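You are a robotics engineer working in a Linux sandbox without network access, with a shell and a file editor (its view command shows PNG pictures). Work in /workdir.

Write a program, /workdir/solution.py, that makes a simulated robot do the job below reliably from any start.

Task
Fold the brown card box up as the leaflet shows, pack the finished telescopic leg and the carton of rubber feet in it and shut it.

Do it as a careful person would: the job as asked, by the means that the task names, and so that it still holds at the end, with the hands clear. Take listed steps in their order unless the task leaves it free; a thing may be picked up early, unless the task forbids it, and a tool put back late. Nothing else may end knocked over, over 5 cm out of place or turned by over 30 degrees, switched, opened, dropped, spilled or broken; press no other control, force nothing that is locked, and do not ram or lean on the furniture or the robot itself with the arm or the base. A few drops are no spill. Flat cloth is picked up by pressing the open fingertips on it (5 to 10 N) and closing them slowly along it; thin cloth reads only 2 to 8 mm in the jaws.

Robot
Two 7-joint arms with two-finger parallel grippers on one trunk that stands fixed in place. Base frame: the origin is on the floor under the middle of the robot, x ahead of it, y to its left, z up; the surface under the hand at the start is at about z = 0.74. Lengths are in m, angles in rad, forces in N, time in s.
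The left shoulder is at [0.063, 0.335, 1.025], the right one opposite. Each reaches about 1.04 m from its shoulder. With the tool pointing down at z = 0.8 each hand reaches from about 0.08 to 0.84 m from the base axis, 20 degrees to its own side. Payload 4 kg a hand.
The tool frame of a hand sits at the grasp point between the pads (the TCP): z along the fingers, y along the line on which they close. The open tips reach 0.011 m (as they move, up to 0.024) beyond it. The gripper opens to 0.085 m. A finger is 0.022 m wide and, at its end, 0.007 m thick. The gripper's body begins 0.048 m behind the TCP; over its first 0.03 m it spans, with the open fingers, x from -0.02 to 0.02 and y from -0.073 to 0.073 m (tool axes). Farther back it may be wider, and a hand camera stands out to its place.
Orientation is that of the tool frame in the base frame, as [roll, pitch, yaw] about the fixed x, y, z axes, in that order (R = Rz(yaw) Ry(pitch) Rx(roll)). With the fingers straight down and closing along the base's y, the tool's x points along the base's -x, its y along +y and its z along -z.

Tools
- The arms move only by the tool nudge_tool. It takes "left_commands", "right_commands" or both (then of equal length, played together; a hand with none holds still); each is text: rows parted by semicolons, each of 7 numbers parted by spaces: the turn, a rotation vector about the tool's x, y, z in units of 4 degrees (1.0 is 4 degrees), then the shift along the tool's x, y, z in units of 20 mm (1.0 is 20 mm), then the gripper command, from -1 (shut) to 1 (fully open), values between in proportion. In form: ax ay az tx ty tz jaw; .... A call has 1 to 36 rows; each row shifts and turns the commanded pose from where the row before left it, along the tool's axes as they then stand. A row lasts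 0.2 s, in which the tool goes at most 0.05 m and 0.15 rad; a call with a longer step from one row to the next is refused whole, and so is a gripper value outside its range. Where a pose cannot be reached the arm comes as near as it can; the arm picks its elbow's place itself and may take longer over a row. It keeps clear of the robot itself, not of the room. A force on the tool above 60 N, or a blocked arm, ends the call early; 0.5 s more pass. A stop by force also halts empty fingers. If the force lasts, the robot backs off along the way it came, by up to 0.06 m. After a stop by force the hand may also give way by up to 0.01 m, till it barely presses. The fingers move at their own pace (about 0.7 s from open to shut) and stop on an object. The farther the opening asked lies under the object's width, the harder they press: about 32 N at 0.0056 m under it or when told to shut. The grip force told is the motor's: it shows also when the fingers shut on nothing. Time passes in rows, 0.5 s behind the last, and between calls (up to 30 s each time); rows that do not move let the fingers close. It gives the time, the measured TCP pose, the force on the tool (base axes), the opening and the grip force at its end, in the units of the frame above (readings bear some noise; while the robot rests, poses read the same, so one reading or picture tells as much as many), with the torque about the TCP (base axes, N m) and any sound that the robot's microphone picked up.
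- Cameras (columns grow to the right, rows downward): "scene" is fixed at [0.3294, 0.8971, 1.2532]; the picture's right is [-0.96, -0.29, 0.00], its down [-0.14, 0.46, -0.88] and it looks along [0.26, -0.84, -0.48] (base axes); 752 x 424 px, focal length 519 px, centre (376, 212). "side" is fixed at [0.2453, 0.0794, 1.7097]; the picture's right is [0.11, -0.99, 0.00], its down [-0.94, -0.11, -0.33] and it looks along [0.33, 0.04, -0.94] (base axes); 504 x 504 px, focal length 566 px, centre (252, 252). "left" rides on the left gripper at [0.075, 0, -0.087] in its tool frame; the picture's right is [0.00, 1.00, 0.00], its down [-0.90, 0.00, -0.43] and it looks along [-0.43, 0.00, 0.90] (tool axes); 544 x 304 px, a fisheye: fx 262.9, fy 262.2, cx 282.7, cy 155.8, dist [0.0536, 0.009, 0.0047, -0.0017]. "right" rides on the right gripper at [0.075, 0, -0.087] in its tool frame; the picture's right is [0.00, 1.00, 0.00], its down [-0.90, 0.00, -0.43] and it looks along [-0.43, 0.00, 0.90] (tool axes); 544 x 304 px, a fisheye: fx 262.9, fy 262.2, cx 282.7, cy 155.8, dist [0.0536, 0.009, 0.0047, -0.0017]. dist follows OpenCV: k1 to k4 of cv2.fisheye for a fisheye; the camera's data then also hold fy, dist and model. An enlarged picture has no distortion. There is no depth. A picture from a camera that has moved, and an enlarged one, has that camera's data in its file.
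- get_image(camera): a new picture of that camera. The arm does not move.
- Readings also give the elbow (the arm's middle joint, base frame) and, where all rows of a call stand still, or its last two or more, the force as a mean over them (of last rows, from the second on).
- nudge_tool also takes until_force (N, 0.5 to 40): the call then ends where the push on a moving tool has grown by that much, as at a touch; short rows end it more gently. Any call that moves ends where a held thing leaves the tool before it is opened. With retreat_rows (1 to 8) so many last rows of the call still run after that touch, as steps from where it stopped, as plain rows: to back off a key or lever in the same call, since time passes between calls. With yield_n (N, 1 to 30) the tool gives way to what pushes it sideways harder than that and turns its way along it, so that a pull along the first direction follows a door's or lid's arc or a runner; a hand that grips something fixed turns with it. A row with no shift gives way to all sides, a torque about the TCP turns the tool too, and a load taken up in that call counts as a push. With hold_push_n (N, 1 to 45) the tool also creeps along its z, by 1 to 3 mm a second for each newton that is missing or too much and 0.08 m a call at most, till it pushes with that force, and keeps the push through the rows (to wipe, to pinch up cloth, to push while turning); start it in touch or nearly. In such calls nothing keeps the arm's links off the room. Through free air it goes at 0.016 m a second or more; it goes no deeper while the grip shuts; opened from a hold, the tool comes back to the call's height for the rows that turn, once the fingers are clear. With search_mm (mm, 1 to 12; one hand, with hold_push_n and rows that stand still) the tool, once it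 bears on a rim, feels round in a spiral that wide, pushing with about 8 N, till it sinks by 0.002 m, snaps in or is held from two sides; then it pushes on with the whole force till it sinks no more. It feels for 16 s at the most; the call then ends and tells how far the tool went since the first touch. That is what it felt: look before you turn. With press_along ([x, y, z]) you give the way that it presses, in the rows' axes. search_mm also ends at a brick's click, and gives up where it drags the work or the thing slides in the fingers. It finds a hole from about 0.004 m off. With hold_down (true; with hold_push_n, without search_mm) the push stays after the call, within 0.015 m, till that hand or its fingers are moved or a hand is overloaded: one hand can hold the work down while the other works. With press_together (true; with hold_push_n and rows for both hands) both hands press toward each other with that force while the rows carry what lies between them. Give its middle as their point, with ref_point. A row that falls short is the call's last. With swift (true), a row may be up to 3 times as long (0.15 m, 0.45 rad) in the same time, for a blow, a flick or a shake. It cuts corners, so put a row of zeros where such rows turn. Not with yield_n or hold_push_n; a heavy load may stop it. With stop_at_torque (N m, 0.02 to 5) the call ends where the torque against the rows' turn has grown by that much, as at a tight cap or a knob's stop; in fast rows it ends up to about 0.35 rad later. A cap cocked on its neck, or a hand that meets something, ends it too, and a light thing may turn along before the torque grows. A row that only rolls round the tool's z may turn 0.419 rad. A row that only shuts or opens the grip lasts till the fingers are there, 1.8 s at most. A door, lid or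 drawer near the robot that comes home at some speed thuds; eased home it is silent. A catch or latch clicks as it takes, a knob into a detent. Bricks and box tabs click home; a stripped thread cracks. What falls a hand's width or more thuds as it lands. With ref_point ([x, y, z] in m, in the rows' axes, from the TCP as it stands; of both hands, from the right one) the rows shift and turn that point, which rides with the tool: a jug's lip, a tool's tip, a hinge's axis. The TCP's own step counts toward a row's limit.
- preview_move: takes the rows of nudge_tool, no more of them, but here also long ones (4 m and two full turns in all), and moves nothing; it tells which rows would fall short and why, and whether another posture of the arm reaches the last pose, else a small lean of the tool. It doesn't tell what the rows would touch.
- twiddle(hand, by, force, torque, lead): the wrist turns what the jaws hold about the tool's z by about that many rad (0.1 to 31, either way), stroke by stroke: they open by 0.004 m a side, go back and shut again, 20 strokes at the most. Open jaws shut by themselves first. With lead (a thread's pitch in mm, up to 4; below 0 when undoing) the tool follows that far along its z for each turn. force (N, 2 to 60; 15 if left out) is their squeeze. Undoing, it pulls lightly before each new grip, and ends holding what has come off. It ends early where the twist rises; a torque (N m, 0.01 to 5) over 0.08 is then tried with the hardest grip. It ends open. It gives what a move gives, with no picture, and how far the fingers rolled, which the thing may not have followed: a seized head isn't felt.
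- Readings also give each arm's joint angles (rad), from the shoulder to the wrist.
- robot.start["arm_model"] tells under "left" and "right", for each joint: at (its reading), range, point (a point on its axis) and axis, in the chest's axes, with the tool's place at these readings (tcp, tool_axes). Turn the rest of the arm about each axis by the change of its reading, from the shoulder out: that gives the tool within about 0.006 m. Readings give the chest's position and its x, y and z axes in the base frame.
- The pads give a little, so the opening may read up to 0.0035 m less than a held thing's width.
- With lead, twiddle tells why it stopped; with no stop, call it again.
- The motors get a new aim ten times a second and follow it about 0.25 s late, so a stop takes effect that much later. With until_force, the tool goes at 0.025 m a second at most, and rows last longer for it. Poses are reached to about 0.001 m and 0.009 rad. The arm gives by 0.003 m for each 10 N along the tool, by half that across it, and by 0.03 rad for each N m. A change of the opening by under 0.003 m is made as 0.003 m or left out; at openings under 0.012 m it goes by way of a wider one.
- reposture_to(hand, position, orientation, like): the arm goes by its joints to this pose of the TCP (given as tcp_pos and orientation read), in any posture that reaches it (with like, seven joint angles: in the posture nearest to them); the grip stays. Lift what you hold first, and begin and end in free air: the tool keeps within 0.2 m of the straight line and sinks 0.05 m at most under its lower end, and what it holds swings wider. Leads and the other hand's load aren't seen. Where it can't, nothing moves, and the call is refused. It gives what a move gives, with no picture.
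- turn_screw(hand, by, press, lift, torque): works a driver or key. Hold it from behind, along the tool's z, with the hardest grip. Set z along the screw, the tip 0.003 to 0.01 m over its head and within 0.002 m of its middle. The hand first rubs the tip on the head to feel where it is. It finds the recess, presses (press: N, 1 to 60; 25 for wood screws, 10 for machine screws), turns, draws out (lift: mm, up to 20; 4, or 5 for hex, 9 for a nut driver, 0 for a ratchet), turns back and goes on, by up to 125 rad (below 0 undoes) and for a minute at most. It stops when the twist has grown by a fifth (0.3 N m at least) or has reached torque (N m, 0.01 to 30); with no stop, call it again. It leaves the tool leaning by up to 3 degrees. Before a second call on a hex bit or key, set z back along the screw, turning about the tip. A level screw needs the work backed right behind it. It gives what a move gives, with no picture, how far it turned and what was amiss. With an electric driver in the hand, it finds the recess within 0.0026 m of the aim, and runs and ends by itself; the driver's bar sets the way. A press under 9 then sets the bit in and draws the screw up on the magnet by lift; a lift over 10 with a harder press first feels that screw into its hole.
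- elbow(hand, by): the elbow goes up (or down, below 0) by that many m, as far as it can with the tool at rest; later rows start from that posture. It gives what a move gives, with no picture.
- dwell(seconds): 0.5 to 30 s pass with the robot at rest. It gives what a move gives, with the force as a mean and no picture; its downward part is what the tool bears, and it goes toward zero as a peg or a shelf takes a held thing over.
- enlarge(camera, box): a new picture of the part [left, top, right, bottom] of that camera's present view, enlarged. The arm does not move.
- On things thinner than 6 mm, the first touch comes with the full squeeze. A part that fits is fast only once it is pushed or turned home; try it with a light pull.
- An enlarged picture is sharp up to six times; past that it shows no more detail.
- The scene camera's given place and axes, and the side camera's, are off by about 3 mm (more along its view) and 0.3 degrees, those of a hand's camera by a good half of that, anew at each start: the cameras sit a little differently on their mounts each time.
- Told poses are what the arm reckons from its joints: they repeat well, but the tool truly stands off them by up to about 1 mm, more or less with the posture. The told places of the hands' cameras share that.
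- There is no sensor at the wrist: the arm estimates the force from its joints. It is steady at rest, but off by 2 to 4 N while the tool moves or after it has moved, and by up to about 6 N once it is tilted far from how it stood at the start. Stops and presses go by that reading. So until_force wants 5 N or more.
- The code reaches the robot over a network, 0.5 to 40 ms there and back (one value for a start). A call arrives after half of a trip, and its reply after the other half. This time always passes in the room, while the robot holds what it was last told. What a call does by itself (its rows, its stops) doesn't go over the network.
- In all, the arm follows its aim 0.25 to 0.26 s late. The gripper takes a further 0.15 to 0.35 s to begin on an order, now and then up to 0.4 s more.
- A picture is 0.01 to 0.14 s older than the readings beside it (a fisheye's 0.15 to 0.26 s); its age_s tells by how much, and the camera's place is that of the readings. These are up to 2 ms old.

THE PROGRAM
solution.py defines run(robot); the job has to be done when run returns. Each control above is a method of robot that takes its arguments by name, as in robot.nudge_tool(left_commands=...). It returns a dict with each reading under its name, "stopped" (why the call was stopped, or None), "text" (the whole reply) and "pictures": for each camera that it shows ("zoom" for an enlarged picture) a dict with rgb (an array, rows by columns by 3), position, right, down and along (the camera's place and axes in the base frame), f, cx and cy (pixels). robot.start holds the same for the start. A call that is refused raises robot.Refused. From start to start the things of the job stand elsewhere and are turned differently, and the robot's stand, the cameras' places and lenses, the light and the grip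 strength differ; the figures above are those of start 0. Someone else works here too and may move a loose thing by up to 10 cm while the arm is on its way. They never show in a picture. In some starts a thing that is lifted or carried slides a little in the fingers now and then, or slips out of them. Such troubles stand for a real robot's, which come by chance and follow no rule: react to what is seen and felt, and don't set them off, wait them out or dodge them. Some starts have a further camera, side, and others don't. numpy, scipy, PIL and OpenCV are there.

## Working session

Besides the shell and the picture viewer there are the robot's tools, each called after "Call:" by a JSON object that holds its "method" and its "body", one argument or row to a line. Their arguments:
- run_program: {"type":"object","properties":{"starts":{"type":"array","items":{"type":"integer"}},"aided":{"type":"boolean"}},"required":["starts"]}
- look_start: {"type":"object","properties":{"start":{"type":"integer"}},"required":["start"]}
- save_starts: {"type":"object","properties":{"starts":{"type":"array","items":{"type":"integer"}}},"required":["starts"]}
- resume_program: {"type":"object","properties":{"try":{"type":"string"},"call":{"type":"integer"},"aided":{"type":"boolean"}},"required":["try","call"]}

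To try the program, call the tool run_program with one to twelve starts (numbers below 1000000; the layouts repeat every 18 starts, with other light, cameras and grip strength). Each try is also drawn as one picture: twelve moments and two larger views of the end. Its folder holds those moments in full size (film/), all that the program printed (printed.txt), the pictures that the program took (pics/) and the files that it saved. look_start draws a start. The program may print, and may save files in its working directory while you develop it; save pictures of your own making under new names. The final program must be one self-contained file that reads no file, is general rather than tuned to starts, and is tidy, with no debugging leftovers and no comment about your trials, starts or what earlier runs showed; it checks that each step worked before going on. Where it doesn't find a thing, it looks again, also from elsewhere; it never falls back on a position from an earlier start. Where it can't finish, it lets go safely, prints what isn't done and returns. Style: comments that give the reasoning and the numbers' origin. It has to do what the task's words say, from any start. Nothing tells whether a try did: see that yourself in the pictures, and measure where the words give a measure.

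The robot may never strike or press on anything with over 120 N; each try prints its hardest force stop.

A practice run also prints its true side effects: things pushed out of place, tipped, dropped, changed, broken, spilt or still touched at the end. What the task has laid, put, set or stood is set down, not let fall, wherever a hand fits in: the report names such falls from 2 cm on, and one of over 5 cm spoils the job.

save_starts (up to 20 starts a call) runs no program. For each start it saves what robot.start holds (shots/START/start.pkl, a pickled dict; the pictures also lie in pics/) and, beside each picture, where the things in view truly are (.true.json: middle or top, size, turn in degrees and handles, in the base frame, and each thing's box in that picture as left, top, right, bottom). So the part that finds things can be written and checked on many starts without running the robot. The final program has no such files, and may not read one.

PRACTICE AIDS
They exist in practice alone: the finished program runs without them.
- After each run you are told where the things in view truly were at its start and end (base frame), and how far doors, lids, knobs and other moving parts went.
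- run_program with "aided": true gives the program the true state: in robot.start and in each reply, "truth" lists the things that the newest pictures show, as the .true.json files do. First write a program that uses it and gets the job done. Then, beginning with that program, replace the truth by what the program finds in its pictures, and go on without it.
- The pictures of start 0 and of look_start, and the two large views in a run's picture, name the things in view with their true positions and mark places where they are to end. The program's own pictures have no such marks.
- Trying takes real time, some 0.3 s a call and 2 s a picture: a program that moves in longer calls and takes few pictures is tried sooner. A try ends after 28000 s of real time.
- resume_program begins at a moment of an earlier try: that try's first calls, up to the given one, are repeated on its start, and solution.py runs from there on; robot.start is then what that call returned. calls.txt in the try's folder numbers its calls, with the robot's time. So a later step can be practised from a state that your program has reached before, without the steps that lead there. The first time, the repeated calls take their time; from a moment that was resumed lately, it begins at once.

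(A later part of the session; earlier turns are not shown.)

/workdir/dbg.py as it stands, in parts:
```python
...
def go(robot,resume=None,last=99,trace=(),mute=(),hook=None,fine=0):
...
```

```bash
cd /workdir && cat src/p3_motion.py
```

```text
# --------------------------------------------------------------------------------------------
# Moving. A pose is that of the point midway between the fingertips, which is what touches.
# --------------------------------------------------------------------------------------------

OPEN = 85.0           # the gripper's full opening
PAD = 11.0            # half the width of a finger
ROW = 0.2             # seconds
MAX_ROWS = 36


def tip_reach(gap):
    """How far the tips stand beyond the TCP: the fingers swing on an arc as they open."""
    return np.interp(gap, [0, 20, 40, 60, 85], [24, 23.8, 22, 18.6, 11])


def hand_axes(camera, lean=0.0, toward=None):
    """Fingers down, the camera on the side `camera`, the wrist leaning `toward` (or that way)."""
    toward = camera if toward is None else toward
    return turn(np.cross(Z, toward), lean) @ np.stack([camera, np.cross(camera, Z), -Z], axis=1)


class Pose:
    def __init__(self, tip, axes, gap=0.0):
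        self.tip, self.axes, self.gap = np.array(tip, float), axes, gap

    @property
    def tcp(self):
        return self.tip - self.axes[:, 2] * tip_reach(self.gap)

    def shifted(self, by):
        return Pose(self.tip + by, self.axes, self.gap)

    def at_height(self, height):
        return Pose((*self.tip[:2], TABLE + height), self.axes, self.gap)

    def opened(self, gap):
        """Another opening, with the TCP where it is."""
        return Pose(self.tcp + self.axes[:, 2] * tip_reach(gap), self.axes, gap)


class Arms:
    """Turns poses into rows. Rows are relative, so the commanded poses are tracked here."""

    def __init__(self, robot):
        self.robot, self.now = robot, robot.start
        self.aim = {hand: self.measured(hand) for hand in HANDS}
        self.pressing = set()     # hands that keep up a push (hold_down)
        self.holding = False      # whether something is being carried
        self.heard = ''

    def measured(self, hand):
        axes = Rotation.from_euler('xyz', self.now[f'{hand}_orientation']).as_matrix()
        gap = float(np.clip(self.width(hand), 0, OPEN))
        return Pose(1000 * vec(*self.now[f'{hand}_tcp_pos']) + axes[:, 2] * tip_reach(gap),
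                    axes, gap)

    def width(self, hand):
        return 1000 * self.now[f'{hand}_gripper_width']

    def force(self, hand):
        return vec(*self.now[f'{hand}_contact_force'])

    def height(self, hand):
        return self.measured(hand).tip[2] - TABLE

    def sync(self, *hands):
        """Takes the measured poses as the commanded ones; the asked openings stay."""
        for hand in hands:
            self.aim[hand] = self.measured(hand).opened(self.aim[hand].gap)

    def take(self, reply):
        self.now = reply
        self.heard += ''.join(line for line in reply['text'].split('\n') if 'heard' in line)

    def wait(self, seconds):
        self.take(self.robot.dwell(seconds=seconds))

    def settle(self):
        """A hand camera's picture is up to 0.26 s older than the pose that comes with it."""
        self.wait(0.5)

    def _rows(self, hand, way, counts):
        """A hand's rows, each with the pose after it; `counts` rows lead to each pose."""
        rows = []
        for begin, goal, count in zip([self.aim[hand], *way], way, counts):
            swing = Rotation.from_matrix(begin.axes.T @ goal.axes).as_rotvec() / count
            shift, axes = (goal.tcp - begin.tcp) / count, begin.axes
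            for k in range(1, count + 1):
                # The rows' units: 4 degrees, 20 mm, and -1 to 1 from shut to open.
                numbers = [*np.degrees(swing) / 4, *axes.T @ shift / 20, 2 * goal.gap / OPEN - 1]
                axes = begin.axes @ Rotation.from_rotvec(k * swing).as_matrix()
                tip = begin.tcp + k * shift + axes[:, 2] * tip_reach(goal.gap)
                rows.append((' '.join(f'{number:.4f}' for number in numbers),
                             Pose(tip, axes, goal.gap)))
        return rows

    def _play(self, ways, speed, spin, options):
        """Plays the hands' ways in step. Tells why it stopped, and how many poses were passed."""
        def seconds(a, b):
            angle = Rotation.from_matrix(a.axes.T @ b.axes).magnitude()
            return max(np.linalg.norm(b.tcp - a.tcp) / speed, np.degrees(angle) / spin)

        times = np.max([list(map(seconds, [self.aim[hand], *way], way))
                        for hand, way in ways.items()], axis=0)
        counts = np.ceil(times / ROW - 1e-6).clip(1).astype(int)
        rows = {hand: self._rows(hand, way, counts) for hand, way in ways.items()}
        for first in range(0, counts.sum(), MAX_ROWS):
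            parts = {hand: rows[hand][first:first + MAX_ROWS] for hand in ways}
            self.take(self.robot.nudge_tool(**options, **{
                f'{hand}_commands': '; '.join(row for row, _ in parts[hand]) for hand in ways}))
            self.aim.update({hand: parts[hand][-1][1] for hand in ways})
            why = self.now['stopped'] or ('out of reach' in self.now['text'] and 'out of reach')
            if why or 'hold_push_n' in options:
                self.sync(*HANDS)     # the robot, too, starts afresh from where the hands are
            if why:
                row = re.search(r'row (\d+)', why)
                return why, int((counts.cumsum() < first + int(row[1] if row else 1)).sum())
        return '', len(counts)

    def move_both(self, ways, speed=150.0, spin=35.0, still=0, **options):
        """Moves hands through lists of poses, at mm/s and degrees/s. True if a touch stopped it."""
        self.pressing -= set(ways)
        ways = {hand: [*way, *[way[-1]] * still] for hand, way in ways.items()}
        for _ in range(6):
            why, passed = self._play(ways, speed, spin, options)
            # Card that gives way between the fingers counts as a lost grip; the move goes on.
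            if self.holding or 'left the tool' not in why:
                break
            ways = {hand: way[min(passed, len(way) - 1):] for hand, way in ways.items()}
        if why and not ('until_force' in options and 'changed' in why):
            raise Disturbed(why)
        return bool(why)

    def move(self, hand, *way, **options):
        return self.move_both({hand: way}, **options)

    def shift(self, hand, by, **options):
        return self.move(hand, self.aim[hand].shifted(by), **options)

    def set_gap(self, hand, gap):
        """The fingers take up to 0.75 s to start and 0.7 s to travel."""
        self.move(hand, self.aim[hand].opened(gap), still=5)

    def feel(self, hand, by, force=6.0, speed=12.0):
        """Creeps along `by` until it touches; says whether it did."""
        return self.shift(hand, by, until_force=force, speed=speed)

    def press(self, hand, force):
        """Keeps pushing straight down until this hand is moved again."""
        self.move(hand, self.aim[hand], still=4, hold_push_n=force, hold_down=True,
                  press_along=[float(part) for part in self.aim[hand].axes.T @ -Z])
        self.pressing.add(hand)

    def rise(self, hand, height):
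        """Straight up. A pressing hand's aim lies 0.6 mm/N under it, so it is read anew."""
        if hand in self.pressing:
            self.shift(hand, 32 * Z, speed=80)
            self.sync(hand)
        if self.aim[hand].tip[2] < TABLE + height - 1:
            self.move(hand, self.aim[hand].at_height(height))

    def bearing(self, hand, pose):
        """The direction from the shoulder to the pose, and the camera's side counted from that."""
        bearing, side = (np.degrees(np.arctan2(way[1], way[0]))
                         for way in (pose.tcp - self.shoulder(hand), pose.axes[:, 0]))
        return bearing, wrap(side - bearing)

    def travel(self, hand, pose):
        """Goes through free air, never turning the camera past the shoulder: joint 7 ends there."""
        begin = self.aim[hand]
        roll = self.bearing(hand, pose)[1] - self.bearing(hand, begin)[1]
        halfway = Pose((begin.tip + pose.tip) / 2, turn(Z, roll / 2) @ begin.axes, pose.gap)
        self.move(hand, *([halfway] if abs(roll) > 130 else []), pose)

    def reposture(self, hand, pose):
        """Goes to the pose with the elbow up, right over the line from shoulder to wrist.

        Joint 1 then points at the hand and joint 7 counts the camera's side from that line,
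        which keeps it away from its stops.
        """
        sense = np.sign(self.model(hand)['axis'][0][2])
        bearing, roll = sense * np.radians(self.bearing(hand, pose))
        self.take(self.robot.reposture_to(
            hand=hand, position=[float(part) for part in pose.tcp / 1000],
            orientation=[float(a) for a in Rotation.from_matrix(pose.axes).as_euler('xyz')],
            like=[float(bearing), 0.5, 0.0, 1.5, 0.0, 1.2, float(roll)]))
        self.sync(hand)

    def model(self, hand):
        return self.robot.start['arm_model'][hand]

    def shoulder(self, hand):
        return 1000 * (vec(*self.now['chest position'])
                       + vec(*self.model(hand)['point'][1]) @ np.array(self.now['chest axes']))

    def spheres(self, camera):
        """Balls that cover the arms and hands, to blank them out of a camera's pictures."""
        balls = []
        for hand in HANDS:
            pose = self.measured(hand)
            across, along, down = pose.axes.T
            for side in (-1, 1):
                finger = pose.tip + side * (pose.gap / 2 + 4) * along
                balls += [(finger - back * down, 13) for back in (6, 18, 30, 42)]
            if hand == camera:
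                continue
            wrist, elbow = pose.tcp - 310 * down, 1000 * vec(*self.now[f'{hand}_elbow'])
            balls += [(pose.tcp - 60 * down + side * 35 * along, 35) for side in (-1, 1)]
            balls += [(pose.tcp - 87 * down + 75 * across, 28)]
            for a, b in ((pose.tcp - 110 * down, wrist), (wrist, elbow),
                         (elbow, self.shoulder(hand))):
                balls += [(a + (b - a) * share, 62) for share in np.linspace(0, 1, 9)]
        return balls
```

```bash
cd /workdir && sed -n 1,330p src/p4_job.py
```

```text
# --------------------------------------------------------------------------------------------
# The job. One hand pins the box to the table while the other folds.
# --------------------------------------------------------------------------------------------

SPRING_BACK = 0.635   # see the top of the file
SHUT = {'back wall': 88, 'lid': 91, 'flap': 88}
LOCKED = {'front wall': 90, 'wall top': 85, 'inner wall': 95}
# Where the lid and the front wall spring back to if they do not hold.
AJAR = [{'back wall': wall, 'lid': lid, 'flap': 60}
        for wall in (35, 47, 60, 75, 88) for lid in range(0, 81, 10)]
UNLOCKED = [{'front wall': wall, 'wall top': 0.6 * roll, 'inner wall': 0.4 * roll}
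            for wall in (0, 12, 26, 40, 55, 70) for roll in range(0, 121 if wall > 30 else 1, 30)]


def kept(angle):
    """The angle that a crease keeps after it was held at this one."""
    return SPRING_BACK * (angle - 9.5)


class Bench:
    """Finding, placing and pinning the box: what every folding step needs."""

    def __init__(self, robot):
        self.robot = robot
        self.arms = Arms(robot)
        self.eyes = Eyes(robot, self.arms)
        self.box = Box()
        self.leaflet = None     # its foot, as a line
        self.board_y = None     # the board's left limit
        self.station = None     # x, y and yaw at which the box is worked on
        self.pin_spot = None    # the hand that pins the box, and where
        self.effort = 0.0       # how much deeper a finger presses, after attempts that slipped

    # ---- poses in the box frame

    def pose(self, point, axes, gap=0.0):
        return Pose(self.box.origin + self.box.axes @ point, self.box.axes @ axes, gap)

    def tip(self, hand):
        return self.box.axes.T @ (self.arms.measured(hand).tip - self.box.origin)

    def shift(self, hand, by, **options):
        self.arms.shift(hand, self.box.axes @ by, **options)

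    def clear_height(self):
        """30 mm over the highest card, and over upright walls at least."""
        return max(90.0, self.box.rim()[..., 2].max() - TABLE + 30)

    def rise(self, hand):
        self.arms.rise(hand, self.clear_height())

    def hover(self, hand, pose):
        """Goes over the top of the box to a place above the pose."""
        self.rise(hand)
        self.arms.travel(hand, pose.at_height(max(self.clear_height(), pose.tip[2] - TABLE)))

    def lower(self, hand, pose):
        """Comes down on a pose that should be free; a touch means that something has moved."""
        self.hover(hand, pose)
        if self.arms.move(hand, pose, until_force=10, speed=25):
            raise Disturbed('something is in the way')

    def touch_down(self, hand, point, axes):
        """Sets the shut fingertips on the surface at `point`."""
        corner = PAD * abs(axes[2, 0]) + 7 * abs(axes[2, 1])    # leaning fingers land on a corner
        self.lower(hand, self.pose(point + (corner + 6) * Z, axes))
        if not self.arms.feel(hand, -14 * Z):
            raise Disturbed('nothing under the fingers')

    def step_aside(self, hand):
        """Beside the box, where the camera sees it past the fingers."""
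        self.hover(hand, Pose(self.box.origin + (-30, SIGN[hand] * 180, 170), hand_axes(X)))

    def back_off(self):
        """Loosens any grip and takes both hands up; the one that pins the box goes last."""
        for hand in sorted(HANDS, key=lambda hand: hand in self.arms.pressing):
            if self.arms.width(hand) > 2:
                self.arms.set_gap(hand, min(self.arms.width(hand) + 15, OPEN))
            self.rise(hand)

    # ---- looking

    def survey(self):
        """Finds the blank, the leaflet and the board, and calibrates the cameras on the blank.

        A camera's mounting error turns with the hand and the blank does not, so pictures from
        two turns of each hand tell them apart.
        """
        for hand, y in (('left', 260), ('right', -60)):
            self.arms.set_gap(hand, 0)
            self.arms.reposture(hand, Pose((450, y, TABLE + 230), hand_axes(SIGN[hand] * Y)))
        for x, height in ((480, 230), (540, 280), (430, 280)):
            views = []
            for turned in (False, True):
                self.arms.move_both({hand: [Pose((x, y, TABLE + height),
                                                 hand_axes(X if turned else SIGN[hand] * Y))]
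                                     for hand, y in (('left', 260), ('right', -80))})
                views += self.eyes.look(*HANDS, *([] if turned else self.eyes.fixed))
            self.box = search(self.box, views[:3], (500, 150), 320, range(0, 360, 10))
            _, hits = fit(self.box, views)
            self.leaflet, board = leaflet_foot(views), board_points(self.box, views)
            if sound(hits, 0.8) and self.leaflet is not None and board is not None:
                fit(self.box, views, calibrate=True)
                self.eyes.board, self.board_y = board, board[:, 1].max()
                return
        raise Failed('the blank, the leaflet and the board were not all found')

    def locate(self, loose=(), options=(), cameras=HANDS):
        """Updates the box from new pictures. `options` are the ways a fold may have ended."""
        before, views = self.box, self.eyes.look(*cameras)
        box = copy.deepcopy(before)
        if options:
            pick(box, views, options)
        if not sound(fit(box, views, loose)[1]):
            views += self.eyes.look(*(name for name in self.eyes.fixed if name not in cameras))
            box = search(before, views, before.origin, 128, before.yaw + np.arange(-45, 46, 9))
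            if options:
                pick(box, views, options)
            if not sound(fit(box, views, loose)[1]):
                raise Disturbed('the box is not seen where it was')
        self.box = box
        if self.arms.pressing and not self.near(before.state[:3], 12, 6):
            raise Disturbed('the box has moved')
        return views

    def check(self, crease, least, panel=None):
        """Whether a crease has kept at least this angle. The model gets the angle that is seen."""
        expected = self.box[crease]
        gross = [{crease: angle} for angle in np.arange(0, expected - 20, 8)]
        views = self.locate((), gross, (*HANDS, 'scene'))
        if self.box[crease] < max(least - 25, 10):      # the outline tells no finer than that
            return False
        angles = np.arange(min(self.box[crease], least) - 8, expected + 15, 2.0)
        contrasts = gauge(self.box, views, crease, panel or crease, angles)
        # Other edges lie near, so a sharp one where it is expected has the benefit of the doubt.
        scores = np.where(angles >= least, contrasts * (contrasts > SHARP), contrasts / 1.7)
        self.box[crease] = angles[scores.argmax()]
        return self.box[crease] >= least

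    def near(self, pose, distance, angle):
        return (np.linalg.norm(self.box.state[:2] - pose[:2]) < distance
                and abs(wrap(self.box.yaw - pose[2])) < angle)

    def find_again(self, options):
        """With both hands up and apart, looks for the box all round its last place."""
        self.back_off()
        for height in (200, 280):
            for hand in HANDS:
                s = SIGN[hand]
                self.hover(hand, Pose((self.box.origin[0] + 30, 190 + s * 170, TABLE + height),
                                      hand_axes(s * Y)))
            views = self.eyes.look(*HANDS, *self.eyes.fixed)
            box = search(self.box, views, self.box.origin, 192, range(0, 360, 10))
            pick(box, views, options)
            if sound(fit(box, views, self.springy())[1], 0.5):
                self.box = box
                return
        raise Failed('the box is lost from sight')

    def springy(self):
        """The creases that the box's own weight bends."""
        return [name for name in ('floor', 'back wall', 'lid') if self.box[name] > 5]

    # ---- placing the box

    def set_station(self, room_ahead, furthest, yaw):
        """As far out as suits the arms, with this much room before the leaflet.

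        The right hand works up to 180 mm right of the box's middle and must clear the board.
        """
        y = max(190.0, self.board_y + 197)
        foot = np.polyval(self.leaflet, (y - 80, y + 80)).min()
        self.station = vec(min(furthest, foot - room_ahead), y, yaw)

    def clamp(self, pose):
        """The nearest pose, further left and nearer the robot, clear of board and leaflet."""
        x, y, _ = self.box.at(*pose).rim()[0].T
        left = max(0.0, self.board_y + 20 - y.min())
        back = max(0.0, (x + 15 - np.polyval(self.leaflet, y + left)).max())
        return pose + (-back, left, 0)

    def slide(self):
        """Drags the box toward its station with a fingertip of each hand.

        The pads grip card twice as well as the table does, so the card goes with them. The
        hands lean apart, and turn the box by 50 degrees at most, so that they never meet.
        """
        begin = self.box.state[:3].copy()
        change = self.station - begin
        change[2] = wrap(change[2])
        share = min(1.0, 50 / max(abs(change[2]), 1))
        way = [self.clamp(begin + change * part) for part in np.linspace(0, share, 8)]
        way.insert(0, vec(begin[0], way[0][1], begin[2]))     # away from the board first
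        # Friction acts at a panel's corners, so small panels far apart turn the box most easily.
        if max(self.box['left side'], self.box['right side']) < 2:
            spots = [vec(93, 123, CARD), vec(-93, -123, CARD)]      # two ears
        elif self.box['floor'] < 2:
            spots = [vec(190, 112, CARD), vec(-15, -45, CARD)]      # a wing and the floor
        else:
            spots = [vec(185, 42, CARD), vec(185, -42, CARD)]       # only the lid lies flat
        if (turn(Z, way[4][2]) @ (spots[0] - spots[1]))[1] < 0:
            spots.reverse()
        leans = []
        for hand, spot in zip(HANDS, spots):
            # A wrist gets no nearer its shoulder than 250 mm, so close in it leans ahead as well.
            tip, out = self.box.origin + self.box.axes @ spot, SIGN[hand] * Y
            distance = np.linalg.norm((tip - self.arms.shoulder(hand))[:2])
            ahead = np.interp(distance, (300, 520), (1.5, 0))
            leans.append(hand_axes(out, 20, unit(out + ahead * X)))
            self.hover(hand, Pose(tip, leans[-1]))
        self.locate()
        if not self.near(begin, 10, 5):
            return
        ways = {}
        for hand, spot, axes in zip(HANDS, spots, leans):
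            self.touch_down(hand, spot, self.box.axes.T @ axes)
            height = self.arms.height(hand) - 6       # 6 mm into the card is about 12 N
            ways[hand] = [Pose(vec(x, y, 0) + turn(Z, yaw) @ spot, axes).at_height(height)
                          for x, y, yaw in (begin, *way)]
        self.arms.move_both({hand: way[:1] for hand, way in ways.items()}, speed=20)
        self.arms.move_both({hand: way[1:] for hand, way in ways.items()}, speed=60)
        self.box = self.box.at(*way[-1])
        self.arms.move_both({hand: [self.arms.aim[hand].at_height(self.clear_height())]
                             for hand in HANDS})
        self.locate()

    def carry(self):
        """Takes the tray by its front wall, rocks it onto its floor, slides it to its station."""
        self.step_aside('right')
        self.locate(self.springy())

        def grip(tilt, height, gap):
            """Astride the double front wall, whose middle is at u = -63."""
            tipped = turn(Y, tilt)
            return self.pose(BACK_CREASE + tipped @ (vec(-63, -20, height) - BACK_CREASE),
                             tipped @ hand_axes(-Y), gap)

        tilt = self.box['floor']
        self.lower('left', grip(tilt, 100, 40))
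        if self.arms.move('left', grip(tilt, 28, 40), until_force=10, speed=25):
            raise Disturbed('the fingers missed the front wall')
        self.arms.move('left', grip(tilt, 28, 0), still=6)
        if not 5 < self.arms.width('left') < 16:       # two walls and the gap between them
            raise Disturbed('the front wall is not between the fingers')
        self.arms.move('left', *(grip(a, 28, 0) for a in np.linspace(tilt, 0, 4)[1:]), speed=60)
        self.box['floor'], self.box['back wall'] = 0, self.box['back wall'] + tilt
        self.box = self.box.at(*self.station)
        self.arms.move('left', grip(0, 28, 0), speed=60, spin=17)
        self.arms.set_gap('left', 32)
        self.rise('left')
        self.locate(self.springy())

    def place(self, upright=False):
        """Brings the box to its station: with the lid flat on the table, or else `upright`."""
        for _ in range(8):
            if self.near(self.station, 14, 5) and not (upright and self.box['floor'] > 5):
                return
            self.back_off()
            self.carry() if upright else self.slide()
        raise Disturbed('the box does not follow the hands')

    def pin(self, hand, spot, axes, force):
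        """Holds the box down with one hand, unless that hand does so there already."""
        if hand not in self.arms.pressing or self.pin_spot != (hand, *spot):
            self.touch_down(hand, spot, axes)
            self.arms.press(hand, force)
            self.pin_spot = (hand, *spot)
            self.locate(self.springy())

    def do(self, name, attempt, station, options):
        """Repeats an attempt until it reports success, finding the box anew after trouble.

        `options` are the states in which a broken-off attempt may have left the creases.
        """
        self.set_station(*station)
        lost, self.effort = False, 0.0
        for _ in range(8):
            try:
                if lost:
                    self.find_again(options)
                    lost = False
                if not (self.arms.pressing and self.near(self.station, 25, 10)):
                    self.place(upright=station[2] != 0)
                if attempt():
                    return
                print(f'{name}: not yet as it should be')
                self.effort = min(self.effort + 2.5, 7.5)
            except (Disturbed, self.robot.Refused) as trouble:
                print(f'{name}: {trouble}')
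                lost = True
        raise Failed('eight attempts did not work')


class Folder(Bench):
    """The leaflet's steps."""

    def feel_edge(self, hand, axes, point, toward):
        """Sets the fingers on the table at `point`, slides them to the card, tells where."""
        self.lower(hand, self.pose(vec(*point[:2], 6), axes))
        if self.arms.feel(hand, -14 * Z):
            self.shift(hand, 0.3 * Z)
        else:       # the card overhangs the table's edge here
            self.arms.move(hand, self.arms.aim[hand].at_height(0))
        if not self.arms.feel(hand, self.box.axes @ (20 * toward), force=5):
            raise Disturbed('no edge of card beside the fingers')
        return self.tip(hand)

    def bend(self, name, hand, crease, out, length, radius, peak, firmness=13):
        """Folds up a panel that lies on the table, with the side of the shut fingers.

        No finger gets under flat card, so the pad is pressed against the cut edge with 14 N or
        more and lifts it by friction. That may slip, but leaves the edge off the table; from there
        a second go holds until the pad can push on the panel's face, `radius` from the crease.
        `firmness` is how far the finger aims past the edge.
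        """
        axes = hand_axes(out)

        def arc(angle, reach):
            """A point of the panel's outer face."""
            return crease + out * (reach * cos(angle) + CARD / 2 * sin(angle)) \
                + Z * (reach * sin(angle) - CARD / 2 * cos(angle))

        def pry(first, last, squeeze):
            """Follows the edge's arc, `squeeze` inside it (the arm gives 1.1 to 2 N a mm)."""
            edge = arc(first, length)
            if first < 20:
                offset = self.feel_edge(hand, axes, edge + (PAD + 7) * out, -out) - edge
            else:
```

```bash
cd /workdir && cat > solution.py <<'EOF'
import sys; sys.path.insert(0,'/workdir')
import dbg
def run(robot):
    dbg.go(robot,last=11,trace=(11,),mute=('ear','side','wing','wall top','inner'))
EOF
ls runs/074_start113/pics | head -150 | grep png | tr '\n' ' '; ls runs/074_start113/film; sed -n 330,627p src/p4_job.py
```

```text
000_left.png 000_right.png 000_scene.png 000_side.png 009_left.png 010_right.png 011_scene.png 012_side.png 015_left.png 016_right.png 021_left.png 022_right.png 037_left.png 038_right.png 046_left.png 047_right.png 077_left.png 078_right.png 079_scene.png 089_left.png 090_right.png 118_left.png 119_right.png 120_scene.png 136_left.png 137_right.png 138_scene.png 154_left.png 155_right.png 156_scene.png 166_left.png 167_right.png 182_left.png 183_right.png 184_scene.png 199_left.png 200_right.png 201_scene.png 211_left.png 212_right.png 239_left.png 240_right.png 241_scene.png 251_left.png 252_right.png 280_left.png 281_right.png 282_scene.png 290_left.png 291_right.png 292_scene.png 298_left.png 299_right.png 311_left.png 312_right.png 319_left.png 320_right.png 330_left.png 331_right.png 332_scene.png 358_left.png 359_right.png 360_scene.png 369_left.png 370_right.png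 395_left.png 396_right.png 397_scene.png 422_left.png 423_right.png 424_scene.png 429_left.png 430_right.png 445_left.png 446_right.png 00_0s.png
01_70s.png
02_105s.png
03_174s.png
04_239s.png
05_309s.png
06_432s.png
07_550s.png
08_651s.png
09_716s.png
10_783s.png
11_856s.png
            else:
                offset = PAD * out - 8 * Z
                self.lower(hand, self.pose(edge + offset + 8 * out, axes))
            way = [self.pose(arc(angle, length - squeeze) + offset, axes)
                   for angle in np.arange(first, last + 1, 4.5)]
            self.arms.move(hand, way[0], speed=20)
            self.arms.move(hand, *way, speed=25)

        angle = self.box[name]
        if angle < 3:
            pry(0, 36, firmness + self.effort)
            self.arms.wait(1.5)
            self.shift(hand, 22 * out, speed=50)
            angle = 5
        pry(angle, max(angle, 60), firmness - 3 + self.effort)
        self.box[name] = kept(peak)
        self.arms.move(hand, *(self.pose(arc(a, radius) + PAD * out, axes)
                               for a in np.linspace(max(70, angle + 10), peak, 10)), speed=50)
        self.arms.wait(6)
        self.arms.move(hand, *(self.pose(arc(a, radius - 4) + PAD * out, axes)
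                               for a in np.linspace(peak - 12, kept(peak) - 28, 5)), speed=80)
        self.rise(hand)

    def squeeze(self, hand, *way, **options):
        """One call for each pose: the fingers lag by half a second, and catch up in between."""
        for pose in way:
            self.arms.move(hand, pose, **options)

    def pin_floor(self, hand):
        """30 N hold the box against a push of 25 N: card on table gives 0.33, pad on card 0.57."""
        self.pin(hand, vec(0, SIGN[hand] * 45, CARD), hand_axes(SIGN[hand] * Y, 20), 30)

    def side(self, hand):
        """Step 2. The sides have to keep 84 degrees, or their ears block the inner wall later."""
        s, name = SIGN[hand], f'{hand} side'
        self.hover(hand, self.pose(vec(0, s * 168, 0), hand_axes(s * Y)))
        self.pin_floor(OTHER[hand])
        # The finger's width and the arm's give take 6 degrees off the 155 that are asked.
        self.bend(name, hand, vec(0, s * FLOOR_V, CARD / 2), s * Y, SIDE, 42, 155)
        self.box[name] = 86
        for end in ('front', 'back'):
            self.box[f'{hand} {end} ear'] = -12     # bent back against the flat walls on the way
        return self.check(name, 80)

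    def ear(self, hand, end):
        """Step 3. One finger sweeps the ear in, then both squeeze it toward its side wall."""
        s, e, name = SIGN[hand], {'front': -1, 'back': 1}[end], f'{hand} {end} ear'

        def at(angle, gap=62):
            """The inner finger's corner is on the ear's outer face, level with its top edge.

            Pushing tips the side inward, and the ear's foot would then catch in the tab's slot.
            So the finger slides up and toward the crease as it goes, and its drag lifts the ear.
            """
            radius, height = (np.interp(angle, (40, 115), ends) for ends in ((52, 45), (12, 26)))
            # This ear is too near the left shoulder for the arm to fold with the hand upright.
            lean = np.interp(angle, (30, 90), (20, 8)) if name == 'left front ear' else 0
            u = EAR_U + radius * cos(angle) + CARD / 2 * sin(angle) + PAD / cos(lean)
            v = FLOOR_V - radius * sin(angle) + CARD / 2 * cos(angle) + gap / 2
            v += 10 * np.clip((100 - angle) / 20, 0, 1)     # at first the finger's back pushes
            return self.pose(vec(e * u - (52 - height) * sin(lean) / cos(lean), s * v, height),
                             hand_axes(X, lean), gap)

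        self.hover(hand, at(-42))
        self.pin_floor(OTHER[hand])
        self.lower(hand, at(-42))
        self.arms.move(hand, *(at(angle) for angle in range(-30, 121, 10)), speed=80)
        self.squeeze(hand, *(at(angle, 45 * sin(angle) + CARD)
                             for angle in np.linspace(125, 150, 4)), speed=40)
        self.arms.wait(5)
        self.squeeze(hand, at(120), speed=50, still=4)
        self.arms.move(hand, *(at(angle) for angle in range(110, 60, -10)), speed=80)
        self.rise(hand)
        self.box[name] = 86
        return self.check(name, 70)

    def pin_tray(self, u, force):
        """The left wrist leans ahead and to the left, or its forearm would cross the right hand."""
        self.pin('left', vec(u, -12, CARD), hand_axes(X, 22, unit(vec(2, 1, 0))), force)

    def front_wall(self):
        """Step 4. The wall is pried up from the side: a push on its end bends the wrong creases.

        Its crease resists with 0.3 N m. The finger takes the inner wall's edge, 78 mm out, where
        4 N of friction are enough and the two creases between bear too little to give.
        """
        axes, radius, squeeze = hand_axes(-Y), 78, 11 + self.effort / 2
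        self.hover('right', self.pose(vec(-FLOOR_U - radius, -111, 0), axes))
        self.pin_tray(-44, 45)

        def pry(first, last, seconds):
            edge = vec(-FLOOR_U - radius * cos(first), -93, 0)
            begin = self.feel_edge('right', axes, edge - (PAD + 7) * Y, Y) + squeeze * Y

            def at(angle):
                return self.pose(begin + radius * (slope(180 - angle) - slope(180 - first)), axes)

            self.arms.move('right', at(first), speed=20)
            self.arms.move('right', *map(at, np.linspace(first, last, 12)[1:]), speed=25)
            self.arms.wait(seconds)
            self.arms.move('right', *map(at, np.linspace(last - 10, kept(last), 3)), speed=40)
            self.shift('right', -(squeeze + 8) * Y, speed=40)

        if self.box['front wall'] < 4:
            pry(0, 30, 2)
            self.box['front wall'] = 6
        pry(min(self.box['front wall'], 12), 76, 4)
        self.box['front wall'] = 37
        self.rise('right')
        return self.check('front wall', 24, 'inner wall')

    def roll_over(self):
        """Steps 4 and 5. The open hand stands the front wall up and rolls the inner wall over it.

        The far finger does the pushing. Once the inner wall points down the hand straddles both
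        walls, and a low squeeze brings the tabs over their slots.
        """
        def at(wall, roll, radius, lean, gap):
            """The finger is on the inner wall, which is bent by `roll` from the front wall."""
            angle = 180 - wall - roll
            point = (vec(-FLOOR_U, 0, CARD / 2) + WALL * slope(180 - wall)
                     + TOP * slope(180 - wall - roll / 2) + radius * slope(angle)
                     + CARD / 2 * slope(angle + 90))
            back = 7 * np.clip((10 + angle - lean) / 20, 0, 1)      # the finger's thickness
            return self.pose(point - slope(lean) * (gap / 2 + back), hand_axes(-Y, lean, -X), gap)

        def behind(wall):
            """The near finger is behind the front wall's top, the far one past the inner wall."""
            top = vec(-FLOOR_U - CARD, 0, CARD / 2) + WALL * slope(180 - wall)
            return self.pose(top - 14 * slope(110) + 35 * slope(20), hand_axes(-Y, 20, -X), 70)

        def grip(u, z, gap):
            return self.pose(vec(u, 0, z), hand_axes(-Y), gap)

        def raising():
            """The way up to an upright front wall, from however the walls stand now."""
            roll = max(0.0, self.box['wall top'] + self.box['inner wall'] - 20)
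            walls = np.linspace(min(self.box['front wall'] - 12, 80), 90, 8)
            if roll > 55:       # rolled before: a push on the inner wall would lay both down
                return 90, [behind(wall - 6) for wall in walls]
            return roll, [at(wall, roll, np.interp(wall, (40, 60), (38, 42)),
                             np.interp(wall + roll, (40, 80), (0, 20)), 45) for wall in walls]

        self.hover('right', raising()[1][0].shifted(self.box.axes @ (-15 * X)))
        self.pin_tray(42, 30)
        rolled, way = raising()
        self.lower('right', way[0].shifted(self.box.axes @ vec(-15, 0, 10)))
        self.arms.heard = ''
        self.arms.move('right', *way, speed=50)
        # Pushed past upright, the front wall would drive the ears under the inner wall, so from
        # a roll of 75 degrees on the finger draws it back a little. The jaws close in as the
        # inner wall comes down, which keeps the near finger just behind the front wall.
        self.squeeze('right', *(at(*numbers) for numbers in (
            (91, 15, 43, 20, 50), (91, 30, 43, 20, 55), (91, 45, 43, 20, 55), (91, 60, 43, 20, 55),
            (90, 75, 43, 20, 55), (89, 85, 43, 20, 55), (88, 95, 43, 15, 55), (88, 105, 42, 10, 52),
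            (90, 120, 41, 5, 46), (90, 135, 40, 0, 38), (90, 150, 40, 0, 29))
            if numbers[1] > rolled), speed=50)
        # The tabs drag on the floor before they reach the slots. It takes 20 N right above the
        # floor to drive them over, so the arm pulls with another 10 N while the jaws shut.
        self.squeeze('right', grip(-51, 13, 34), speed=30)
        for pull in (-74, -79, -84):
            self.squeeze('right', grip(-54, 7, 32), grip(-60, 3, 28), grip(-66, 2, 22),
                         grip(pull + 4, 2, 0), grip(pull, 2, 0), speed=30, still=2)
            self.arms.wait(4)
            if self.arms.width('right') < 12:       # two walls and the gap between them
                break
        self.squeeze('right', grip(-64, 6, 0), speed=30)
        self.squeeze('right', grip(-64, 6, 30), still=5)
        self.box['front wall'], self.box['wall top'], self.box['inner wall'] = LOCKED.values()
        self.rise('right')
        return self.front_stands()

    def front_stands(self):
        """The front wall stays upright only while the tabs are in their slots."""
        self.locate((), UNLOCKED, (*HANDS, 'scene'))
        return self.box['front wall'] > 84

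    def seat_tabs(self):
        """Step 5. A press on the wall's top clicks the two tabs home."""
        self.hover('right', self.pose(vec(-62, 0, 0), hand_axes(-Y)))
        self.pin_tray(42, 30)
        for v in (0, -53, 53):      # the middle, and if need be over each tab
            self.lower('right', self.pose(vec(-62, v, 64), hand_axes(-Y)))
            if not self.arms.feel('right', -16 * Z):
                raise Disturbed('the front wall is not under the fingers')
            self.shift('right', -12 * Z, speed=20, still=2)     # about 18 N
            self.rise('right')
            if self.arms.heard.count('click') >= 2:
                break
        return self.front_stands()

    def lock_front(self):
        """Steps 4 and 5, from wherever the front wall has got to."""
        return ((self.box['front wall'] >= 24 or self.front_wall())
                and (self.box['front wall'] > 84 or self.roll_over()) and self.seat_tabs())

    def pin_lid(self, hand):
        """45 N keep the box from swivelling about the finger under up to 1.5 N m."""
        self.pin(hand, vec(185, SIGN[hand] * 40, CARD), hand_axes(SIGN[hand] * Y, 20), 45)

    def back_wall(self):
        """Step 6. With the lid pinned, a finger on the front wall rolls the tray up on its back.

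        That bends the back crease to 90 degrees and leaves the lid flat for step 7.
        """
        axes = hand_axes(X)

        def at(tilt, squeeze):
            """On the front wall, half way up; 9 mm of squeeze give the friction that lifts it."""
            face = vec(-FLOOR_U - CARD / 2 + squeeze, -45, 25)
            return self.pose(BACK_CREASE + turn(Y, tilt) @ (face - BACK_CREASE) - PAD * X, axes)

        self.hover('right', at(0, -10))
        self.pin_lid('left')
        tilt = self.box['floor']
        self.lower('right', at(tilt, -10))
        self.arms.move('right', at(tilt, 9), speed=25)
        self.arms.move('right', *(at(a, 9) for a in np.linspace(tilt, 92, 16)), speed=60)
        self.arms.wait(5)
        self.arms.move('right', *(at(a, 6) for a in np.linspace(85, 35, 8)), at(25, -10), speed=60)
        self.box['floor'] = 31      # the crease keeps 51 degrees, but the tray's weight sags it
        self.rise('right')
        return self.check('floor', 20, 'wall top')

    def wing(self, hand):
        """Step 7. Wings that keep over 80 degrees find their way in between the sides."""
        s, name = SIGN[hand], f'{hand} wing'
        crease = vec(198, s * WING_V, CARD / 2)
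        self.hover(hand, self.pose(crease + s * 64 * Y, hand_axes(s * Y)))
        self.pin_lid(OTHER[hand])
        self.bend(name, hand, crease, s * Y, TONGUE, 38, 150)
        self.box[name] = 87
        return self.check(name, 78)

    def flap(self):
        """Step 7. The flap is left at about 58 degrees: its spring is what holds the lid shut."""
        crease = vec(FLOOR_U + WALL + LID, 32, CARD / 2)
        self.hover('left', self.pose(crease + 64 * X, hand_axes(X)))
        self.pin_lid('right')
        # Its crease is half as long again as a wing's, and so takes that much more friction.
        self.bend('flap', 'left', crease, X, TONGUE, 36, 102, firmness=19)
        return self.check('flap', 44)

    def shut(self):
        """Step 8. The open left hand swings the lid over while the right one tucks the flap in.

        One left finger pushes on the lid and the other keeps the back wall upright. Until the lid
        is at 60 degrees that would shove the box away, so the right hand holds a corner down.
        """
        def fork(wall, lid, radius, lean, offset=(0, 0, 0)):
            """The near finger is on the lid's outer face, `radius` from its crease."""
            point = (BACK_CREASE + WALL * slope(wall) + radius * slope(wall + lid)
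                     + CARD / 2 * slope(wall + lid - 90) - 10 * Y + offset)
            return self.pose(point + OPEN / 2 * slope(-lean), hand_axes(Y, lean, X), OPEN)

        def tucker(u, z):
            """Leans toward the robot, out of the lid's way."""
            return self.pose(vec(u, -10, z), hand_axes(-Y, 20, -X))

        corner = hand_axes(-Y, 42)      # leaning out sideways, clear of the flap's sweep
        self.pin('right', vec(-61, -81, 56), corner, 15)
        # First the back wall comes upright, with the lid in line; then the lid swings over.
        wall = self.box['back wall']
        self.lower('left', fork(wall, 0, 122, 15, (35, 0, -15)))
        self.arms.move('left', *(
            fork(a, 0, 122, np.interp(a, (42, 66, 90), (15, 20, 28)), (13, 0, -15))
            for a in np.linspace(wall, 90, 8)), speed=80)
        self.arms.move('left', *(
            fork(90, lid, radius, lean, (u, 0, 0)) for lid, radius, lean, u in (
                (10, 104, 30, 9), (20, 99, 32, 7), (30, 94, 34, 5), (38, 89, 35, 3),
                (50, 82, 35, 1), (57, 78, 35, 0), (63, 75.5, 35, 0))), speed=60)
        self.box['back wall'], self.box['lid'] = 90, 61.5      # 63, less the arm's give
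        # The flap's edge now hangs before the front wall. The right hand goes round to its face.
        self.shift('right', vec(0, -5, 22), speed=50)
        self.arms.sync('right')
        self.arms.move('right', self.pose(vec(-80, -105, 85), corner),
                       self.pose(vec(-115, -100, 100), hand_axes(-Y, 20, -X)), tucker(-111, 100))
        self.locate(('lid', 'flap'), cameras=(*HANDS, 'scene'))
        # The finger bends the flap to 110 degrees, so that its edge is behind the inner wall,
        # and keeps it there while the lid comes down far enough for the edge to be in.
        self.arms.move('right', *(tucker(u, z) for u, z in (
            (-76, 94), (-68, 86), (-58, 81), (-47, 80))), speed=40, still=2)
        for lid, u, z in ((67, -48, 74), (71, -50, 68), (76, -53, 65)):
            self.arms.move_both({'left': [fork(90, lid, 75.5, 98 - lid)], 'right': [tucker(u, z)]},
                                speed=30)
        self.shift('right', vec(-30, 0, 15))
        # The lid is pressed home and held there until its crease has set.
        self.arms.move('left', *(fork(90, lid, 75.5, 98 - lid) for lid in (78, 84, 90)), speed=30)
        self.arms.wait(5)
        self.shift('left', vec(6, 0, 6), speed=40)
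        self.shift('left', vec(10, 0, 70), speed=80)
        for name, angle in SHUT.items():
            self.box[name] = angle
        for hand in reversed(HANDS):
            self.step_aside(hand)
        self.arms.wait(5)
        self.locate(('back wall', 'lid'), AJAR, (*HANDS, 'scene'))
        return self.box['back wall'] + self.box['lid'] > 172     # 180 is level
```

Call:
{"method": "run_program", "body": {
  "starts": [113],
  "aided": true
}}

```text
start 113: the program ran to its end; ended at 784 s after 472 calls; force stops 0; side effects: none; picture: runs/075_start113/film.png
truly, at the start (base frame, m): brown card box middle [0.401, 0.14, 0.741], turned -90.0 degrees; finished telescopic leg middle [0.399, -0.071, 0.76], turned 1.0 degrees; brown card box inside top [0.403, 0.14, 0.743], turned -90.0 degrees; carton of rubber feet middle [0.397, -0.133, 0.76], turned 1.0 degrees; brown card box left back ear middle [0.495, 0.263, 0.741], turned to 0.0 degrees (shut 90.0, open 0.0); brown card box left lid wing middle [0.586, 0.251, 0.741], turned to 0.0 degrees (shut 90.0, open 0.0); brown card box left side middle [0.402, 0.264, 0.741], turned to 0.0 degrees (shut 90.0, open 0.0); order board middle [0.406, -0.103, 0.752], turned -89.0 degrees; brown card box back wall middle [0.495, 0.14, 0.741], turned to -0.0 degrees (shut 90.0, open 0.0); brown card box lid middle [0.583, 0.14, 0.741], turned to -0.0 degrees (shut 90.0, open 0.0); brown card box lid flap middle [0.666, 0.139, 0.741], turned to 0.0 degrees (shut 90.0, open 0.0); brown card box left front ear middle [0.309, 0.264, 0.741], turned to -0.0 degrees (shut 90.0, open 0.0); brown card box right side middle [0.401, 0.017, 0.741], turned to 0.0 degrees (shut 90.0, open 0.0);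 brown card box right back ear middle [0.493, 0.017, 0.741], turned to 0.0 degrees (shut 90.0, open 0.0); box leaflet middle [0.826, 0.182, 0.873], turned -86.0 degrees; brown card box right front ear middle [0.308, 0.018, 0.741], turned to -0.0 degrees (shut 90.0, open 0.0)
truly, at the end (base frame, m): brown card box middle [0.417, 0.19, 0.741], turned -50.0 degrees; finished telescopic leg middle [0.443, 0.214, 0.754], turned -50.0 degrees; brown card box inside top [0.418, 0.192, 0.743], turned -50.0 degrees; carton of rubber feet middle [0.409, 0.184, 0.754], turned -50.0 degrees; brown card box wall top middle [0.368, 0.15, 0.795], turned to 84.4 degrees (shut 90.0, open 0.0); brown card box inner wall middle [0.371, 0.152, 0.769], turned to 94.8 degrees (shut 90.0, open 0.0); brown card box front wall middle [0.365, 0.148, 0.768], turned to 89.5 degrees (shut 90.0, open 0.0); brown card box left lid wing middle [0.475, 0.36, 0.824], turned to 87.7 degrees (shut 90.0, open 0.0); brown card box left side middle [0.355, 0.265, 0.768], turned to 89.7 degrees (shut 90.0, open 0.0); brown card box right side middle [0.479, 0.116, 0.768], turned to 89.0 degrees (shut 90.0, open 0.0); brown card box left back ear middle [0.423, 0.283, 0.768], turned to 87.7 degrees (shut 90.0, open 0.0); brown card box right back ear middle [0.511, 0.18, 0.769], turned to 84.3 degrees (shut 90.0, open 0.0); brown card box back wall middle [0.485, 0.247, 0.757], turned to 34.5 degrees (shut 90.0, open 0.0); brown card box lid middle [0.541, 0.293, 0.806], turned to -0.6 degrees (shut 90.0, open 0.0); brown card box right lid wing middle [0.594, 0.216, 0.824], turned to 87.0 degrees (shut 90.0, open 0.0); brown card box lid flap middle [0.581, 0.326, 0.862], turned to 55.7 degrees (shut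 90.0, open 0.0)
truly, parts that move: brown card box left back ear turns from 90 (shut) to 0 (open) degrees: 0 at the start, -37.7 to 151.3 on the way, 87.7 at the end; brown card box left lid wing turns from 90 (shut) to 0 (open) degrees: 0 at the start, -0.1 to 149.4 on the way, 87.7 at the end; brown card box left side turns from 90 (shut) to 0 (open) degrees: 0 at the start, -0.1 to 149.2 on the way, 89.7 at the end; brown card box back wall turns from 90 (shut) to 0 (open) degrees: -0 at the start, -0.9 to 90.8 on the way, 34.5 at the end; brown card box lid turns from 90 (shut) to 0 (open) degrees: -0 at the start, -0.6 to 0.6 on the way, -0.6 at the end; brown card box lid flap turns from 90 (shut) to 0 (open) degrees: 0 at the start, 0 to 97.4 on the way, 55.7 at the end; brown card box left front ear turns from 90 (shut) to 0 (open) degrees: -0 at the start, -37.8 to 151.7 on the way, 89.6 at the end; brown card box right side turns from 90 (shut) to 0 (open) degrees: 0 at the start, 0 to 146.7 on the way, 89 at the end
```

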